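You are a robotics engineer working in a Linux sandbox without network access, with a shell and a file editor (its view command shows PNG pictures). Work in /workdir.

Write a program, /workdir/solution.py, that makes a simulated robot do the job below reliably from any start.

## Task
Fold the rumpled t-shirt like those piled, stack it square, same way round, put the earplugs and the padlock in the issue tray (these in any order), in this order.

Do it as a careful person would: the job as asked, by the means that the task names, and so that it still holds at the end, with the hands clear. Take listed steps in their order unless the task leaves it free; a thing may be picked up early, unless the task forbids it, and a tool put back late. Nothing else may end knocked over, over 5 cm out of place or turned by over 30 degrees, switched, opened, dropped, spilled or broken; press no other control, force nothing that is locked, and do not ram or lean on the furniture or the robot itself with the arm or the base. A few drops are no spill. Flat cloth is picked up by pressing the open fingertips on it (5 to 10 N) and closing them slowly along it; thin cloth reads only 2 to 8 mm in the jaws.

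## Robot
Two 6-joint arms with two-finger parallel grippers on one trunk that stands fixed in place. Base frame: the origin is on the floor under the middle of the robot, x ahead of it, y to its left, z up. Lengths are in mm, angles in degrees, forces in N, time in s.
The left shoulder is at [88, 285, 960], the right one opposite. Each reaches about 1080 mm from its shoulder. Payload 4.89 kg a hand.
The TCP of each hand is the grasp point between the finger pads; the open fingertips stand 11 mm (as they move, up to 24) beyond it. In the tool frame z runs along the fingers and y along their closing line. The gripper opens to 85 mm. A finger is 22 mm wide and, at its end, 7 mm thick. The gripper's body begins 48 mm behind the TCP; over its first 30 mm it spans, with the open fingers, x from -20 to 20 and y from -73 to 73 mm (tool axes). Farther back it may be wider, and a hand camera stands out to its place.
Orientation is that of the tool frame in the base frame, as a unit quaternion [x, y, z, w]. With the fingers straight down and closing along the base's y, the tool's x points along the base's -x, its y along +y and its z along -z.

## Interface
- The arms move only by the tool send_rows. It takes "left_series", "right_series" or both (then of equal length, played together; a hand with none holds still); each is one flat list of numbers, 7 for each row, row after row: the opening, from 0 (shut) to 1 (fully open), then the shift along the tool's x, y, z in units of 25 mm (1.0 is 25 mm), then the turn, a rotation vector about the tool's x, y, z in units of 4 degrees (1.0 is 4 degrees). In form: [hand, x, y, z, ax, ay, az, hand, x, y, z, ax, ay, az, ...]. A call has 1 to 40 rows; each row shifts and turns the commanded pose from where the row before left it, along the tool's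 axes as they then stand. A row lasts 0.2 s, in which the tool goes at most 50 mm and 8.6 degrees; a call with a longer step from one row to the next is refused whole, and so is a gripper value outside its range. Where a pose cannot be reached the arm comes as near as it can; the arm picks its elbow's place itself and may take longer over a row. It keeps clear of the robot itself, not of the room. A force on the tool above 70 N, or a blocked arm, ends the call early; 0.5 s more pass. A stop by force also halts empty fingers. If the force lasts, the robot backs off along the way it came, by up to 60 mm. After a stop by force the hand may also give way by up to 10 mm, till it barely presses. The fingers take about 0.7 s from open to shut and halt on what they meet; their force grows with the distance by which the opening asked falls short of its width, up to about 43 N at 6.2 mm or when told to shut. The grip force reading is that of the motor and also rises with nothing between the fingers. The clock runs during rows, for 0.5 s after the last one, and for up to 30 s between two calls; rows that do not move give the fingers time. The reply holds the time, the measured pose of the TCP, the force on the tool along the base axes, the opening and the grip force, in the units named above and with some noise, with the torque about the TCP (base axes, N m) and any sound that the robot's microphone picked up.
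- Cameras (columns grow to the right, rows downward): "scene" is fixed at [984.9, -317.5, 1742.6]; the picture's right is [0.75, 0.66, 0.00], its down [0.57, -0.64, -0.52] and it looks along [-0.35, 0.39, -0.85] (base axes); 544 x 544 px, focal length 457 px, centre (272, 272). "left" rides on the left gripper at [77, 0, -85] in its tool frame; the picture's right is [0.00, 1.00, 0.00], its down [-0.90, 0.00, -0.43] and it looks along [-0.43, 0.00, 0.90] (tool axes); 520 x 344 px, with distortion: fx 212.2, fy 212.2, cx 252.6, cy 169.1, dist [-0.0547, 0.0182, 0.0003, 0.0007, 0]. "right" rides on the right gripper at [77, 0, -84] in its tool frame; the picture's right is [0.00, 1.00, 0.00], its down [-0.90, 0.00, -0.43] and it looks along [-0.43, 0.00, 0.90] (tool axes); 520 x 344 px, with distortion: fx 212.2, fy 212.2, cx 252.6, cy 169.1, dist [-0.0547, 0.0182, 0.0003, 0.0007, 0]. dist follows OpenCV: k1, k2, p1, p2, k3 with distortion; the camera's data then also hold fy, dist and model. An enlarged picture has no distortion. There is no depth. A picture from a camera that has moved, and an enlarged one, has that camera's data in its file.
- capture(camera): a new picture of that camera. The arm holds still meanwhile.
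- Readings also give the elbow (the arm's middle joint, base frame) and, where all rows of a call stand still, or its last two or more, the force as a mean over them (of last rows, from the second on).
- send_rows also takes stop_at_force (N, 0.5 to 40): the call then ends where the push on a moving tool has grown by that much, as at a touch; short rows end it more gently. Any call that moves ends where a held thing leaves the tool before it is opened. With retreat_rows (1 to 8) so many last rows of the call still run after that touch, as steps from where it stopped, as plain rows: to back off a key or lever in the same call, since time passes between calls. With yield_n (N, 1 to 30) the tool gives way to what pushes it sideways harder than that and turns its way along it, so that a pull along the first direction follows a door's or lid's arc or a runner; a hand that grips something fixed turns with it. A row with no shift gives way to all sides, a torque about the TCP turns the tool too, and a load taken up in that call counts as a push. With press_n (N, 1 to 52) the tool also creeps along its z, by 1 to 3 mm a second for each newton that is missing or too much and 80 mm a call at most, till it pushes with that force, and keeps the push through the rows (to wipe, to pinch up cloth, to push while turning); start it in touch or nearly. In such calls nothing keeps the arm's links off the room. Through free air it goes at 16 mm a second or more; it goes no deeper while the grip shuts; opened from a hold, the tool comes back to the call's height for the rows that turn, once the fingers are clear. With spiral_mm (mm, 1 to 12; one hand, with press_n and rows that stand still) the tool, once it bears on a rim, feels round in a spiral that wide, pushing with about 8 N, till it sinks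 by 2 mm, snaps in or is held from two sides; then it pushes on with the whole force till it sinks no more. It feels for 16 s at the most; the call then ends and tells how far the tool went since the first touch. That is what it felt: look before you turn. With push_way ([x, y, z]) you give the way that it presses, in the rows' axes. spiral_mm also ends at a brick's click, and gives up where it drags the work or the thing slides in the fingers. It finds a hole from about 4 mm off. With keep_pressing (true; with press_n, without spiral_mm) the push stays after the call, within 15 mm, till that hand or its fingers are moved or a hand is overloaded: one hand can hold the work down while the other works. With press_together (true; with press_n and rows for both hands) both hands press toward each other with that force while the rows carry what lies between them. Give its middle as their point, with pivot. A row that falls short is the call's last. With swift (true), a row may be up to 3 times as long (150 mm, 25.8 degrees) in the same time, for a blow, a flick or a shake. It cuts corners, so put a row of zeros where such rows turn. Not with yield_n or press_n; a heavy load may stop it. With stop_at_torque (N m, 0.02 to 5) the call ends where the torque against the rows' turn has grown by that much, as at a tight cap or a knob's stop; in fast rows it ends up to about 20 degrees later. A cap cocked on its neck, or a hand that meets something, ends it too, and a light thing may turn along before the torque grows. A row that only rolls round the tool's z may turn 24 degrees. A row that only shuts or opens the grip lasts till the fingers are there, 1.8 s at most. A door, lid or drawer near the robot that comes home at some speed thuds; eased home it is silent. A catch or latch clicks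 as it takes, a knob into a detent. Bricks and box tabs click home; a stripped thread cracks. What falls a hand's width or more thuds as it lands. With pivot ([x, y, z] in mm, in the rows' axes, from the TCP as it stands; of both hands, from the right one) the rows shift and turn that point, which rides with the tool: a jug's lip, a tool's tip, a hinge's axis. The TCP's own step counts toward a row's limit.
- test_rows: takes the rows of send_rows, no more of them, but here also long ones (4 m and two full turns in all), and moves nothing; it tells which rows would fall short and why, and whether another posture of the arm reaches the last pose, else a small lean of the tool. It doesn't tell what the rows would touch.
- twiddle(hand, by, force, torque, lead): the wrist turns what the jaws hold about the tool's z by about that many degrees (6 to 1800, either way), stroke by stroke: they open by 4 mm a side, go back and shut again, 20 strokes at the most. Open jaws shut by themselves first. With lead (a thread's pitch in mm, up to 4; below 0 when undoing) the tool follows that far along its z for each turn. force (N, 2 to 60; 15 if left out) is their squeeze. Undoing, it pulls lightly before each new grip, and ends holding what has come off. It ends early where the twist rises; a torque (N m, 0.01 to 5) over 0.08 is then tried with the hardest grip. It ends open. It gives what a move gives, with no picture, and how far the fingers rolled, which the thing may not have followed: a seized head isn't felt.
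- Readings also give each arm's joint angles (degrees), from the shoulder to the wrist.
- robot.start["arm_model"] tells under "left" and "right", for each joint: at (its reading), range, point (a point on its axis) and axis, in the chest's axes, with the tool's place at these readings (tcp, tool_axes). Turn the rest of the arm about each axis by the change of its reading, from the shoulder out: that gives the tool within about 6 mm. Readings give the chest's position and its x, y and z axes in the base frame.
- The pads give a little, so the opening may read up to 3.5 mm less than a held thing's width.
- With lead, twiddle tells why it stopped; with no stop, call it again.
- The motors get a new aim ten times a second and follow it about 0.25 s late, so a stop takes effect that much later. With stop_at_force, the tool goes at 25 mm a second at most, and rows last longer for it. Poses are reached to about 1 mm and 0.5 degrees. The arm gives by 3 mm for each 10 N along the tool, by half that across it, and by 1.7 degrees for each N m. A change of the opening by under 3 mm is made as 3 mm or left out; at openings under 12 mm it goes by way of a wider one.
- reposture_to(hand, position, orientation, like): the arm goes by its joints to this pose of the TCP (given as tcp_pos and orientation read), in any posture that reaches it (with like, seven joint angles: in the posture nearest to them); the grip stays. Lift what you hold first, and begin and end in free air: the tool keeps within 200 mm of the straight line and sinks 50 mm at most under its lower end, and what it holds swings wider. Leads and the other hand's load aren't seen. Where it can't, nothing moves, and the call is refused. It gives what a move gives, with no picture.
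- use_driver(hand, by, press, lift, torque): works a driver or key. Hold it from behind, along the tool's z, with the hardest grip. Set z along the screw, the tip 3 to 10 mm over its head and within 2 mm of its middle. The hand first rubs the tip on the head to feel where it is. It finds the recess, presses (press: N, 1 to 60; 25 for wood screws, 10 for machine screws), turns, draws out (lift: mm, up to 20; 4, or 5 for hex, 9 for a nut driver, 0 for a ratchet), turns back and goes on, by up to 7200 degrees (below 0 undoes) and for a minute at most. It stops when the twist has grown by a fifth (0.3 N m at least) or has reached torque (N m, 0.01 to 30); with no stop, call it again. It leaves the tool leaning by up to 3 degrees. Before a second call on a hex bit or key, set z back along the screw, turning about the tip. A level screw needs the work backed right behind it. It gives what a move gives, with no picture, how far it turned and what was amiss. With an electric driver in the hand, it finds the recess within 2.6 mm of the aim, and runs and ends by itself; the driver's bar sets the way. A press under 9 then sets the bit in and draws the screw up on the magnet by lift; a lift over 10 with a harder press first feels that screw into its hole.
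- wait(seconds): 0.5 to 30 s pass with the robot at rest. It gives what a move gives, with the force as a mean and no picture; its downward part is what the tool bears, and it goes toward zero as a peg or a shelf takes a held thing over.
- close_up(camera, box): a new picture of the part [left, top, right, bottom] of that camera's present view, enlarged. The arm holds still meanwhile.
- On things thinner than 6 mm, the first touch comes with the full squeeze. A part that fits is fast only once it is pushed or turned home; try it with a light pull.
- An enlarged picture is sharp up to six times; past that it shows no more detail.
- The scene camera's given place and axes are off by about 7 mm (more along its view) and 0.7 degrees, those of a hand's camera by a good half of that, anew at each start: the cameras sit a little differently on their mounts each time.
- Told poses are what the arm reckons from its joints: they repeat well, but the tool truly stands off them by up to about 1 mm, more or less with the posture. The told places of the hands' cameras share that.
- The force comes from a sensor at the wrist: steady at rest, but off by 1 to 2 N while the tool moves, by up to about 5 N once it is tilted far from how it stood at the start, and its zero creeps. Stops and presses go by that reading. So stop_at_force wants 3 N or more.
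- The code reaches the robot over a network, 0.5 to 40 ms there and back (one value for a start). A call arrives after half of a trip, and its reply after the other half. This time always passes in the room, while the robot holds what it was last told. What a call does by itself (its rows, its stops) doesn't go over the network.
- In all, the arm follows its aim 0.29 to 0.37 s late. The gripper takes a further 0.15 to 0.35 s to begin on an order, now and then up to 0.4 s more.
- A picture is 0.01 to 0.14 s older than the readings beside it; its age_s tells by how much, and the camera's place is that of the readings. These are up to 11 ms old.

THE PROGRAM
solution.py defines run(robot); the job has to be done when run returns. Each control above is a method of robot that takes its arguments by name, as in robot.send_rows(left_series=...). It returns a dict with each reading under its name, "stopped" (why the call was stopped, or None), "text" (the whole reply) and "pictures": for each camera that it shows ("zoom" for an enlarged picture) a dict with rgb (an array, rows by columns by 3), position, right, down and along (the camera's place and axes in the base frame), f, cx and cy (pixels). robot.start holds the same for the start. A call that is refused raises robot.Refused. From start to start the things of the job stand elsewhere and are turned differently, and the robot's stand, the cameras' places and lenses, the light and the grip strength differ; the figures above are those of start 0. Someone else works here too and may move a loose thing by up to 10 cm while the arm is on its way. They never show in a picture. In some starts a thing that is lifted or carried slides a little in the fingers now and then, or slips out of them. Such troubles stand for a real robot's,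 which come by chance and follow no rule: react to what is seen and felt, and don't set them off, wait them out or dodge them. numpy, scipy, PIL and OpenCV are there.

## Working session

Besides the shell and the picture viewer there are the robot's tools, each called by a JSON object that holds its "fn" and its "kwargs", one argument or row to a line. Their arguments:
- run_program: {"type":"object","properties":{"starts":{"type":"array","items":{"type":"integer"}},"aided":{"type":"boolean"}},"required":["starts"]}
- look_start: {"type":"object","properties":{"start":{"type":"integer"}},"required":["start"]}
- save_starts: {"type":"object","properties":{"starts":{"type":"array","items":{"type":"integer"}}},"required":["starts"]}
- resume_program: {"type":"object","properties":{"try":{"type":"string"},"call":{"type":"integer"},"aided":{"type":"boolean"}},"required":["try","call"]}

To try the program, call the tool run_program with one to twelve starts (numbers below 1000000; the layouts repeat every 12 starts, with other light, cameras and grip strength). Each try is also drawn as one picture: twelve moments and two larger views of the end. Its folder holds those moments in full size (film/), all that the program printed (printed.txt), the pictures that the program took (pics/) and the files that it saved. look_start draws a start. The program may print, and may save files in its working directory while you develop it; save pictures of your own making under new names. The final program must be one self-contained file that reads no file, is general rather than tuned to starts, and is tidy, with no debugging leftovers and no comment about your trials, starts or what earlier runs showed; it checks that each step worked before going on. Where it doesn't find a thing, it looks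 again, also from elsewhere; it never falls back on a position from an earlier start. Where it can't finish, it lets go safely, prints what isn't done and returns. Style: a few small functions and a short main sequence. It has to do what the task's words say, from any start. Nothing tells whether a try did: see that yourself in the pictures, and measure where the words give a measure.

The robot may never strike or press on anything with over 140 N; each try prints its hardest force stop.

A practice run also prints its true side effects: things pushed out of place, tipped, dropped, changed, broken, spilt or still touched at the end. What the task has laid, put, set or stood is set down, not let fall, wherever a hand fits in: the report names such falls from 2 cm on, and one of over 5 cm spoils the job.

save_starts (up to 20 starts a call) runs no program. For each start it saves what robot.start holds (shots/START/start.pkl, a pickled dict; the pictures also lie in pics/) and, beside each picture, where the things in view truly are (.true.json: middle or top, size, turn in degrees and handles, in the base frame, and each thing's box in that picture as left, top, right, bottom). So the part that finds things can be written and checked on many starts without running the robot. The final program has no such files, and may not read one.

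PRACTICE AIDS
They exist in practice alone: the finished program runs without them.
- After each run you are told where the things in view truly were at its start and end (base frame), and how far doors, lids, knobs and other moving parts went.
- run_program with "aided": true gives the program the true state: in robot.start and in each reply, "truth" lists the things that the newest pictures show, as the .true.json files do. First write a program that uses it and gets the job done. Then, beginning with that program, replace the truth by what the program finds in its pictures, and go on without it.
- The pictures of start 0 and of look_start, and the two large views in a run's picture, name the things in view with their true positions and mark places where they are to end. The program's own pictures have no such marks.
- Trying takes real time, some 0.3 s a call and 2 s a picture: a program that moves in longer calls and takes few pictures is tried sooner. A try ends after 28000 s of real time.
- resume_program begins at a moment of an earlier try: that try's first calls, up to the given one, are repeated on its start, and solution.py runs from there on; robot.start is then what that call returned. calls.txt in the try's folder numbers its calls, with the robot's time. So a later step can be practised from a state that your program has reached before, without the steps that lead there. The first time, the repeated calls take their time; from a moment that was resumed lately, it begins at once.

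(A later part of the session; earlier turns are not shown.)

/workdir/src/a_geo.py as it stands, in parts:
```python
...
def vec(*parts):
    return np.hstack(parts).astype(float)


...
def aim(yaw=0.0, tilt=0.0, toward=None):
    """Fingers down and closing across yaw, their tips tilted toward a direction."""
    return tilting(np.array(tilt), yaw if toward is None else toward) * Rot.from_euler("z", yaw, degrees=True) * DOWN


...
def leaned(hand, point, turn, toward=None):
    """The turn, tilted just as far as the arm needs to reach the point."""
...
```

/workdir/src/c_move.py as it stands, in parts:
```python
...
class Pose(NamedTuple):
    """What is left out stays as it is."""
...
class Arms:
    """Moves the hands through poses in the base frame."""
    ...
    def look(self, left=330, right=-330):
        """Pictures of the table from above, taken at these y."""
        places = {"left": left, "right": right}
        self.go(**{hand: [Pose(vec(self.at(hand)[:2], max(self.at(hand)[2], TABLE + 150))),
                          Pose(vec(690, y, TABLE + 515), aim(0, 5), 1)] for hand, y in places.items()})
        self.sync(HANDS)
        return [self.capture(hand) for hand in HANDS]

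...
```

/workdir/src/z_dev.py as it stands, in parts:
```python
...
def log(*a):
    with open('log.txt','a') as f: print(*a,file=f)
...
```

```bash
cd /workdir; grep -v "^  text\|\^\^\|~~" runs/011_start25/log.txt | cut -c1-230 | head -60; echo; for s in 28 34; do grep -v "\^\^\|~~" runs/011_start$s/log.txt | cut -c1-230 | sed -n '/staged/,$p' | head -26; done
```

```text
layout 1
#10 t=4.5 w=9 bench (672.0 -746.0 415.0) (centre=([ 943., -511.]), yaw=0.0, length=356.0, width=288.0)
#24 t=13.6 w=28 padlock (centre=([ 710., -465.]), yaw=-80.5, length=48.6, width=48.3) seen (centre=([ 709., -470.]), yaw=279.4, length=45.7, width=45.4)
#26 t=14.8 w=30 padlock (centre=([ 709., -470.]), yaw=279.4, length=45.7, width=45.4) seen (centre=([ 710., -471.]), yaw=-80.5, length=48.3, width=44.7)
#29 t=19.9 w=34 gripped | l [690, 330, 1255] F[0, 0, 0] w85.0 g0.0 | r [710, -471, 767] F[0, 0, 1] w39.9 g35.5
#31 t=24.4 w=42 set down | l [690, 330, 1255] F[0, 0, 0] w85.0 g0.0 | r [712, -511, 767] F[0, 0, 1] w39.9 g35.3
#41 t=34.5 w=56 earplugs (centre=([ 754., -311.]), yaw=-90.0, length=64.0, width=46.0) seen (centre=([ 752., -313.]), yaw=-90.0, length=64.0, width=42.0)
#43 t=35.7 w=57 earplugs (centre=([ 752., -313.]), yaw=-90.0, length=64.0, width=42.0) seen (centre=([ 753., -314.]), yaw=-90.0, length=66.0, width=44.0)
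#46 t=40.0 w=62 gripped | l [690, 330, 1255] F[0, 0, 0] w85.0 g0.1 | r [752, -315, 767] F[0, 0, 2] w39.2 g36.3
#48 t=45.0 w=72 set down | l [690, 330, 1255] F[0, 0, 0] w85.0 g0.0 | r [712, -416, 767] F[0, 0, 0] w39.2 g35.6
    parked earplugs [711, -414, 751] -89.0
    parked padlock [712, -526, 750] -180.0
#53 t=50.6 w=80 tray (centre=([940., 343.]), yaw=0.0, length=217.9, width=159.9) goal (centre=([940., 540.]), yaw=0, length=218.4, width=161.8)
#56 t=57.4 w=86 tray gripped | l [940, 420, 778] F[0, 1, 1] w2.8 g31.5 | r [688, -329, 1255] F[0, 0, 0] w85.0 g0.1
#62 t=65.5 w=94 tray (centre=([941., 548.]), yaw=0.0, length=220.0, width=166.0) goal (centre=([940., 540.]), yaw=0, length=218.4, width=161.8)
    aside tray [944, 544, 757] -90.0
#67 t=75.8 w=141 touch | l [843, -161, 784] F[0, 0, 2] w50.4 g0.1 | r [688, -160, 1255] F[0, 0, 0] w85.0 g0.0
#68 t=78.9 w=197 shut | l [844, -161, 781] F[-1, 1, 6] w3.8 g35.4 | r [688, -160, 1255] F[0, 0, 1] w85.0 g0.0
#74 t=90.0 w=395 pile (centre=([ 943., -512.]), yaw=0.0, length=360.0, width=290.0)
#77 t=99.8 w=417 dragged | l [688, 379, 1252] F[0, 0, 0] w85.0 g0.1 | r [913, -209, 786] F[0, -7, 10] w86.4 g3.0
  stopped: stopped in row 3 (right hand): the held thing left the tool; the commanded pose is now the measured one
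Traceback (most recent call last):
  File "solution.py", line 619, in run
    try: _run(robot)
  File "solution.py", line 579, in run
    drag_pile(bench,vec(lane,bench.collar-620)); truth('staged','pile','pile0')
  File "solution.py", line 488, in drag_pile
    pile = bench.see_pile()
  File "solution.py", line 419, in see_pile
    self.pile = self.arms.search(lambda pictures: find_pile(pictures, self.pile, region & self.top), "the pile", 380, y)
  File "solution.py", line 337, in search
    found = find(self.look(left + aside, right + aside))
  File "solution.py", line 329, in look
    self.go(**{hand: [Pose(vec(self.at(hand)[:2], max(self.at(hand)[2], TABLE + 150))),
  File "solution.py", line 307, in go
    return self.play({hand: path[1:] for hand, path in resampled(paths, 49).items()}, **options)
  File "solution.py", line 292, in play
    raise Failed(stopped or "a pose is out of reach")
<run_path>.Failed: stopped in row 3 (right hand): the held thing left the tool; the commanded pose is now the measured one

    end own [[860, 295, 749], [956, 286, 777], [936, 189, 776], [924, 346, 741]] neck [988, 194, 749] open 0.17 top 849.0
    end earplugs [711, -414, 751] -89.0
    end padlock [712, -526, 750] -180.0
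    end pile [943, -216, 769] -90.0
    end pile0 [961, -224, 749] -93.0
    end tray [944, 544, 757] -90.0

    staged pile [865, -209, 768] -79.0
    staged pile0 [881, -206, 749] -82.0
#83 t=114.2 w=465 squeezed | l [707, -82, 771] F[0, -1, 1] w51.3 g0.0 | r [769, -392, 767] F[0, 0, 0] w50.4 g0.1
#84 t=122.0 w=488 turned | l [581, -310, 771] F[-5, 3, 8] w51.9 g2.9 | r [885, -290, 769] F[6, -1, -1] w50.4 g0.1
  text: ['left hand out of reach, approached as far as the arm can: row 4 (row 4: the arm would meet the other arm; short by 22.0 mm and 0.0 degrees)', 'right hand out of reach, approached as far as the arm can: row 4 (row 4: the 
Traceback (most recent call last):
  File "solution.py", line 619, in run
    try: _run(robot)
  File "solution.py", line 580, in run
    turn_pile(bench,bench.pile._replace(centre=vec(bench.front+165,bench.collar-590),yaw=90)); bench.see_pile(); truth('turned','pile','pile0')
  File "solution.py", line 529, in turn_pile
    arms.shift(25, left=vec(0, 0, 100), right=vec(0, 0, 100))
  File "solution.py", line 311, in shift
    return self.go(step, **{key: Pose(self.at(key) + value) if key in HANDS else value for key, value in options.items()})
  File "solution.py", line 307, in go
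    return self.play({hand: path[1:] for hand, path in resampled(paths, 49).items()}, **options)
  File "solution.py", line 292, in play
    raise Failed(stopped or "a pose is out of reach")
<run_path>.Failed: a pose is out of reach

    end own [[948, 226, 760], [1069, 390, 775], [1008, 211, 746], [816, 295, 741]] neck [958, 278, 743] open 0.16 top 849.0
    end earplugs [606, -414, 751] -90.0
    end padlock [608, -525, 750] 179.0
    end tray [749, 538, 757] -90.0
    end pile [733, -163, 769] 0.0
    end pile0 [737, -148, 749] -1.0
    staged pile [966, -205, 768] -88.0
    staged pile0 [984, -210, 749] -91.0
#83 t=111.2 w=444 squeezed | l [828, -59, 770] F[0, 2, 0] w50.8 g0.1 | r [843, -373, 768] F[1, 0, 0] w51.7 g0.0
#84 t=119.3 w=465 turned | l [679, -309, 767] F[-3, 2, 1] w50.8 g1.2 | r [982, -292, 768] F[5, -1, 1] w51.7 g0.0
  text: ['right hand out of reach, approached as far as the arm can: row 1 (row 1: the arm would meet the other arm; short by 9.0 mm and 1.0 degrees)']
  text: ['left hand out of reach, approached as far as the arm can: row 1 (row 1: the arm would meet the other arm; short by 19.0 mm and 1.0 degrees)']
Traceback (most recent call last):
  File "solution.py", line 619, in run
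    try: _run(robot)
  File "solution.py", line 580, in run
    turn_pile(bench,bench.pile._replace(centre=vec(bench.front+165,bench.collar-590),yaw=90)); bench.see_pile(); truth('turned','pile','pile0')
  File "solution.py", line 529, in turn_pile
    arms.shift(25, left=vec(0, 0, 100), right=vec(0, 0, 100))
  File "solution.py", line 311, in shift
    return self.go(step, **{key: Pose(self.at(key) + value) if key in HANDS else value for key, value in options.items()})
  File "solution.py", line 307, in go
    return self.play({hand: path[1:] for hand, path in resampled(paths, 49).items()}, **options)
  File "solution.py", line 292, in play
    raise Failed(stopped or "a pose is out of reach")
<run_path>.Failed: a pose is out of reach

    end own [[920, 220, 746], [1054, 317, 745], [918, 268, 741], [804, 423, 741]] neck [932, 335, 741] open 0.17 top 859.0
    end earplugs [704, -413, 751] -90.0
    end padlock [706, -526, 750] -180.0
    end pile [827, -164, 769] 1.0
    end pile0 [833, -148, 749] 0.0
```

```bash
cd /workdir && cat > /tmp/probe.py <<'E'
import re
def run(robot):
    arms=Arms(robot); arms.look()
    def test(L,R):
        series={}
        for h,path in (('left',L),('right',R)):
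            cur=arms.pose[h]; rows=[]
            for p,t in path:
                t=leaned(h,p,t); b=cur.turn.inv(); rows+=[.6,*b.apply(p-cur.point)/25,*(b*t).as_rotvec(degrees=True)/4]; cur=Pose(p,t)
            series[h+'_series']=[float(v) for v in rows]
        t=robot.test_rows(**series)['text']
        if 'every row is in reach' in t: return 'ok'
        m=re.findall(r'row (\d+): ([a-z ]+)[^)]*?short by ([\d.]+)',t)
        return ','.join(f"{a}{'X' if 'other' in w else 'r'}{float(d):.0f}" for a,w,d in m[:2]) or t[:150]
    for xe in (570,620,675):
        for y in (-300,-240):
            for tilt in (15,25,35):
                out=[]
                for zl,zr in ((768,768),(825,825),(825,900),(900,900)):
                    l,r=vec(xe,y,zl),vec(xe+330,y,zr)
                    out.append(test([(l+[0,300,0],aim(0,tilt)),(l,aim(0,tilt))],[(r,aim(0)),(r,aim(0))]))
                log('squeeze',xe,y,tilt,out)
        for y in (-340,50,200):
            for tilt in (22,32):
                out=[]
                for z in (815,850,890,950):
                    l,r=vec(xe+50,y,z),vec(xe+275,y,z)
                    out.append(test([(l+[0,300,0],aim(-20,tilt)),(l,aim(-20,tilt))],[(r,aim(20)),(r,aim(20))]))
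                log('pair',xe,y,tilt,out)
E
cat src/a_geo.py src/b_see.py src/c_move.py src/d_things.py /tmp/probe.py src/z_dev.py > solution.py
```

```text
(no output)
```

{"fn": "run_program", "kwargs": {
  "starts": [24],
  "aided": true
}}

```text
start 24: the program ran to its end; ended at 3 s after 147 calls; force stops 0; side effects: none; picture: runs/012_start24/film.png
truly, at the start (base frame, mm): rumpled orange t-shirt middle [859.0, 139.0, 759.0], its own corners (two of the hem, then the upper outer ends) [[758.0, 264.0, 743.0], [861.0, 79.0, 755.0], [821.0, 199.0, 741.0], [827.0, 369.0, 741.0]], the middle of its top edge [894.0, 227.0, 742.0], 26% lying open; earplugs middle [666.0, -253.0, 751.0], turned -71.0 degrees; issue tray top [812.0, 546.0, 744.0], turned -70.0 degrees; padlock middle [685.0, -85.0, 750.0], turned 17.0 degrees
truly, at the end (base frame, mm): rumpled orange t-shirt middle [859.0, 139.0, 759.0], its own corners (two of the hem, then the upper outer ends) [[758.0, 264.0, 743.0], [861.0, 79.0, 755.0], [821.0, 199.0, 741.0], [827.0, 369.0, 741.0]], the middle of its top edge [894.0, 227.0, 742.0], 26% lying open; earplugs middle [666.0, -253.0, 751.0], turned -71.0 degrees; issue tray top [812.0, 546.0, 744.0], turned -70.0 degrees; padlock middle [685.0, -85.0, 750.0], turned 17.0 degrees
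```

```bash
cd /workdir && cut -c1-200 runs/012_start24/log.txt | head -45
```

```text
layout 0
squeeze 570 -300 15 ['ok', 'ok', 'ok', '2X84']
squeeze 570 -300 25 ['ok', '2X84', 'ok', '2X135']
squeeze 570 -300 35 ['ok', '2X51', 'ok', '2X144']
squeeze 570 -240 15 ['ok', 'ok', 'ok', '2X41']
squeeze 570 -240 25 ['ok', '2X65', 'ok', '2X99']
squeeze 570 -240 35 ['ok', '2X56', 'ok', '2X114']
pair 570 -340 22 ['ok', 'ok', 'ok', 'ok']
pair 570 -340 32 ['ok', 'ok', 'ok', 'ok']
pair 570 50 22 ['ok', 'ok', 'ok', 'ok']
pair 570 50 32 ['ok', 'ok', 'ok', 'ok']
pair 570 200 22 ['ok', 'ok', 'ok', 'ok']
pair 570 200 32 ['ok', 'ok', 'ok', 'ok']
squeeze 620 -300 15 ['2X53', '2X71', '2X30', '2X78']
squeeze 620 -300 25 ['2X114', '2X134', '2X114', '2X124']
squeeze 620 -300 35 ['2X116', '2X148', '2X125', '2X154']
squeeze 620 -240 15 ['2X29', '2X36', 'ok', '2X35']
squeeze 620 -240 25 ['2X91', '2X95', '2X69', '2X75']
squeeze 620 -240 35 ['2X99', '2X115', '2X86', '2X113']
pair 620 -340 22 ['ok', 'ok', 'ok', 'ok']
pair 620 -340 32 ['ok', 'ok', 'ok', 'ok']
pair 620 50 22 ['ok', 'ok', 'ok', 'ok']
pair 620 50 32 ['ok', 'ok', 'ok', 'ok']
pair 620 200 22 ['ok', 'ok', 'ok', 'ok']
pair 620 200 32 ['ok', 'ok', 'ok', 'ok']
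squeeze 675 -300 15 ['2X5', '2X26', 'ok', '2X23']
squeeze 675 -300 25 ['2X63', '2X64', 'ok', '2X61']
squeeze 675 -300 35 ['2X110', '2X125', '2X55', '2X116']
squeeze 675 -240 15 ['ok', 'ok', 'ok', 'ok']
squeeze 675 -240 25 ['2X8', '2X14', 'ok', '2X19']
squeeze 675 -240 35 ['2X71', '2X83', 'ok', '2X66']
pair 675 -340 22 ['ok', 'ok', 'ok', 'ok']
pair 675 -340 32 ['ok', 'ok', 'ok', 'ok']
pair 675 50 22 ['ok', 'ok', 'ok', 'ok']
pair 675 50 32 ['ok', 'ok', 'ok', 'ok']
pair 675 200 22 ['right hand would fall short: row 1, 2 (row 1: joint 3 at its end (1 is at the shoulder); short by 7.0 mm and 0.0 degrees; no clear posture reaches the', 'ok', 'ok', 'ok']
pair 675 200 32 ['right hand would fall short: row 1, 2 (row 1: joint 3 at its end (1 is at the shoulder); short by 7.0 mm and 0.0 degrees; no clear posture reaches the', 'ok', 'ok', 'ok']
    end own [[758, 264, 743], [861, 79, 755], [821, 199, 741], [827, 369, 741]] neck [894, 227, 742] open 0.26 top 804.0
    end earplugs [666, -253, 751] -71.0
    end padlock [685, -85, 750] 17.0
```

```bash
cd /workdir; ls; ls src dev runs; wc -l src/*; cat src/a_geo.py src/b_see.py
```

```text
dev
pics
runs
shots
solution.py
src
start0
dev:
col.py
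dry.py
e1.py
e2.py
e3.py
e4.py
e5.py
fake.py
lib0.py
lib1.py
lib2.py
mos.py
p1.py
show.py
stage.py
vis.py

runs:
002_start8
003_start8
004_start0
004_start5
004_start7
005_start0
005_start1
005_start10
005_start11
005_start2
005_start3
005_start4
005_start5
005_start6
005_start7
005_start8
005_start9
006_start0
006_start1
006_start10
006_start11
006_start2
006_start3
006_start4
006_start5
006_start6
006_start7
006_start8
006_start9
007_start0
008_start0
009_start12
009_start13
009_start14
009_start15
009_start16
009_start17
009_start18
009_start19
009_start20
009_start21
009_start22
009_start23
010_start24
010_start25
010_start28
010_start29
010_start33
010_start34
011_start25
011_start28
011_start29
011_start34
012_start24

src:
a_geo.py
b_see.py
c_move.py
d_things.py
z_dev.py
   88 src/a_geo.py
  132 src/b_see.py
  149 src/c_move.py
  201 src/d_things.py
   38 src/z_dev.py
  608 total
"""Fold a rumpled t-shirt, stack it on the pile, and put the earplugs and the padlock in the tray."""
from typing import NamedTuple

import cv2
import numpy as np
from scipy import ndimage
from scipy.spatial.transform import Rotation as Rot

HANDS = ("left", "right")
TABLE = 740.0  # height of the table top
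TABLE_LENGTH = 1400
DOWN = Rot.from_quat([0, 1, 0, 0])


class Failed(Exception):
    """A step could not be done."""


# ---------------------------------------------------------------- geometry

def vec(*parts):
    return np.hstack(parts).astype(float)


def size(v):
    return float(np.linalg.norm(v))


def way(degrees):
    return vec(np.cos(np.radians(degrees)), np.sin(np.radians(degrees)))


def angle(v):
    return float(np.degrees(np.arctan2(v[1], v[0])))


def wrap(degrees, period=180):
    return (degrees + period / 2) % period - period / 2


class Box(NamedTuple):
    """A rectangle on the table; its length lies along yaw."""
    centre: np.ndarray
    yaw: float
    length: float
    width: float

    def at(self, along, across=0.0):
        return self.centre + along * way(self.yaw) + across * way(self.yaw + 90)

    def corners(self):
        return np.array([self.at(a * self.length / 2, b * self.width / 2) for a in (-1, 1) for b in (-1, 1)])

    def local(self, points):
        return (points - self.centre) @ np.array([way(self.yaw), way(self.yaw + 90)]).T


def tilting(tilt, toward):
    return Rot.from_rotvec(np.radians(tilt)[..., None] * vec(way(toward - 90), 0))


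def aim(yaw=0.0, tilt=0.0, toward=None):
    """Fingers down and closing across yaw, their tips tilted toward a direction."""
    return tilting(np.array(tilt), yaw if toward is None else toward) * Rot.from_euler("z", yaw, degrees=True) * DOWN


def arm_root(hand):
    return vec(60, 420 if hand == "left" else -420, 960)


def heading(hand, point):
    return angle(point[:2] - arm_root(hand)[:2])


def leaned(hand, point, turn, toward=None):
    """The turn, tilted just as far as the arm needs to reach the point."""
    turns = tilting(np.arange(86.0), heading(hand, point) if toward is None else toward) * turn
    fingers = turns.apply([0, 0, 1])
    wrist = point - 242 * fingers - arm_root(hand)
    swing = np.arctan2(wrist[:, 1], wrist[:, 0])
    swing += np.sign(arm_root(hand)[1]) * np.arcsin(134 / np.hypot(wrist[:, 0], wrist[:, 1]))
    normal = np.stack([-np.sin(swing), np.cos(swing), 0 * swing], 1)
    link = np.cross(fingers, normal)
    wrist -= 100 * link / np.linalg.norm(link, axis=1, keepdims=True)
    stretch = np.sqrt((wrist ** 2).sum(1) - (wrist * normal).sum(1) ** 2)
    return turns[int(np.argmin(np.maximum(stretch, 801)))]


# ---------------------------------------------------------------- seeing

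CELL = 2
GRID = np.stack(np.meshgrid(np.arange(440, 1400, CELL), np.arange(-900, 960, CELL), indexing="ij"), -1).astype(float)
X, Y = GRID[..., 0], GRID[..., 1]


def balanced(rgb):
    """The colours without the camera's cast: what is nearly grey becomes grey."""
    rgb = rgb.astype(np.float32) + 1
    red, blue = rgb[..., 0], rgb[..., 2]
    greys = rgb[(red < 1.3 * blue) & (blue < 1.8 * red) & (red > 40) & (rgb.max(2) < 245)]
    return rgb / np.median(greys / greys.mean(1, keepdims=True), axis=0) if len(greys) > 500 else rgb


def top_view(picture, z):
    """The picture laid onto the level plane at height z; zero where it does not see."""
    rays = np.dstack([GRID, np.full_like(X, z)]) - picture["position"]
    depth = np.maximum(rays @ picture["along"], 1)
    x, y = rays @ picture["right"] / depth, rays @ picture["down"] / depth
    if picture.get("dist") is not None:
        k1, k2, p1, p2, k3 = picture["dist"]
        r2 = np.minimum(x * x + y * y, 4)
        k = 1 + k1 * r2 + k2 * r2 ** 2 + k3 * r2 ** 3
        x, y = x * k + 2 * p1 * x * y + p2 * (r2 + 2 * x * x), y * k + p1 * (r2 + 2 * y * y) + 2 * p2 * x * y
    column = picture["cx"] - 0.5 + picture["f"] * x
    row = picture["cy"] - 0.5 + picture.get("fy", picture["f"]) * y
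    return cv2.remap(balanced(picture["rgb"]), column.astype(np.float32), row.astype(np.float32), cv2.INTER_LINEAR)


def mosaic(pictures, z):
    """One top view in which each place is taken from the camera nearest to it."""
    views = np.array([top_view(p, z) for p in pictures], np.float32)
    nearest = np.argmin([abs(Y - p["position"][1]) for p in pictures], axis=0)
    return cv2.GaussianBlur(np.take_along_axis(views, nearest[None, ..., None], 0)[0], (0, 0), 0.8)


def coloured(view, colour):
    red, green, blue = np.moveaxis(view, 2, 0)
    if colour == "blue":
        return (blue - red > 0.3 * blue + 4) & (blue - green > 0.15 * blue)
    low, high, least = {"red": (-0.4, 0.2, 0.2), "orange": (0.21, 0.5, 0.42), "yellow": (0.62, 1.1, 0.48)}[colour]
    warmth = red - blue
    return (warmth > least * red + 6) & (green - blue > low * warmth) & (green - blue < high * warmth)


def blobs(mask, least):
    """The patches of the mask that cover at least so many mm2, largest first."""
    labels, _ = ndimage.label(ndimage.binary_opening(mask, iterations=2))
    areas = np.bincount(labels.ravel())[1:] * CELL ** 2
    return [ndimage.binary_fill_holes(labels == i + 1) for i in np.argsort(-areas) if areas[i] >= least]


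def box_of(mask, near=0.0):
    """The least rectangle round the mask, with the yaw of its longer side taken close to near."""
    centre, (a, b), yaw = cv2.minAreaRect(GRID[mask].astype(np.float32))
    return Box(vec(centre), near + wrap(yaw + 90 * (b > a) - near), max(a, b) + CELL, min(a, b) + CELL)


def step_strength(view, axis, region):
    """For each place along an axis, how clear a straight step in colour crosses the region there."""
    seen = ndimage.binary_erosion(view.min(2) > 0, iterations=8)
    slope = ndimage.gaussian_filter(np.gradient(np.log(view + 10), axis=axis), (1 + 4 * axis, 5 - 4 * axis, 0))
    strength = (np.sqrt(np.linalg.norm(slope, axis=2)) * (region & seen)).sum(1 - axis)
    return np.maximum(strength - ndimage.median_filter(strength, 21), 0)


def find_table(pictures, pile):
    """The x of the table's front edge and the y of its right end, which lies beyond the pile."""
    view = mosaic(pictures, TABLE)
    xs, ys = X[:, 0], Y[0]
    front = xs[np.argmax(step_strength(view, 0, abs(Y) < 550) * (xs < 800))]
    things = ndimage.binary_dilation(coloured(view, "orange") | coloured(view, "blue"), iterations=8)
    ends = step_strength(view, 1, (X > front + 10) & (X < front + 330) & ~things)
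    ends = ndimage.gaussian_filter1d(np.sqrt(ends), 3)
    apart = TABLE_LENGTH // CELL
    both = (ends[:-apart] + ends[apart:]) * (ys[:-apart] < pile.corners()[:, 1].min() - 30)
    return float(front), float(ys[np.argmax(both)])


def find_pile(pictures, last=None, region=True):
    """The pile's outline, its yaw toward the collar: the squarest patch of cloth, or that nearest its last place."""
    patches = blobs(coloured(mosaic(pictures, TABLE + 24), "orange") & region, 60000)
    boxes = [box_of(patch, last.yaw if last else 0) for patch in patches]
    fills = [patch.sum() * CELL ** 2 / (box.length * box.width) for patch, box in zip(patches, boxes)]
    boxes = [(size(box.centre - last.centre) if last else -fill, box) for box, fill in zip(boxes, fills) if fill > 0.78]
    return min(boxes, key=lambda pair: pair[0])[1] if boxes else None


def find_tray(pictures):
    patches = blobs(coloured(mosaic(pictures, TABLE + 30), "blue") & (X < 1200), 12000)
    return next((box for box in map(box_of, patches) if 170 < box.length < 250 and 120 < box.width < 200), None)


def find_item(pictures, colour, region):
    """The outline of the thing of that colour, its length toward the padlock's shackle."""
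    view = mosaic(pictures, TABLE + 20)
    patches = blobs(ndimage.binary_closing(coloured(view, colour), iterations=2) & region, 500)
    box = next((box for box in map(box_of, patches) if box.length < 90 and box.width > 17), None)
    if box is None or colour != "red":
        return box
    grey = np.log(mosaic(pictures, TABLE + 11).mean(2) + 10)
    bare = (view.min(2) > 0) & ~ndimage.binary_dilation(view[..., 0] > 1.4 * view[..., 2], iterations=3)
    busy = np.hypot(*np.gradient(grey)) * bare

    def shackle(turn):
        along, across = np.moveaxis(box._replace(yaw=box.yaw + turn).local(GRID), 2, 0)
        return np.percentile(busy[(along > 26) & (along < 54) & (abs(across) < 17)], 60)

    return box._replace(yaw=box.yaw + max((0, 90, 180, 270), key=shackle))


def ends(mask, point, direction):
    """The two ends of the longest stretch of a line that lies in the mask."""
    steps = np.arange(-900.0, 900.0)
    cells = (point + steps[:, None] * direction - GRID[0, 0]) / CELL
    labels, count = ndimage.label(ndimage.binary_closing(ndimage.map_coordinates(mask, cells.T, order=0), np.ones(25)))
    if not count:
        raise Failed("the shirt is not where it was laid")
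    steps = steps[labels == 1 + np.argmax(np.bincount(labels)[1:])]
    return point + steps[0] * direction, point + steps[-1] * direction


def far_edge(mask, low, high):
    """A point on the mask's far edge between two y, and the edge's direction to the left."""
    points = np.array([(X[mask[:, j], j].max() + 1, Y[0, j]) for j in np.flatnonzero(mask.any(0)) if low < Y[0, j] < high])
    if len(points) < 60:
        raise Failed("the shirt shows no straight edge")
    dx, dy, x, y = cv2.fitLine(points.astype(np.float32), cv2.DIST_WELSCH, 5, 0.01, 0.01).ravel()
    return vec(x, y), vec(dx, dy) * np.sign(dy)
```

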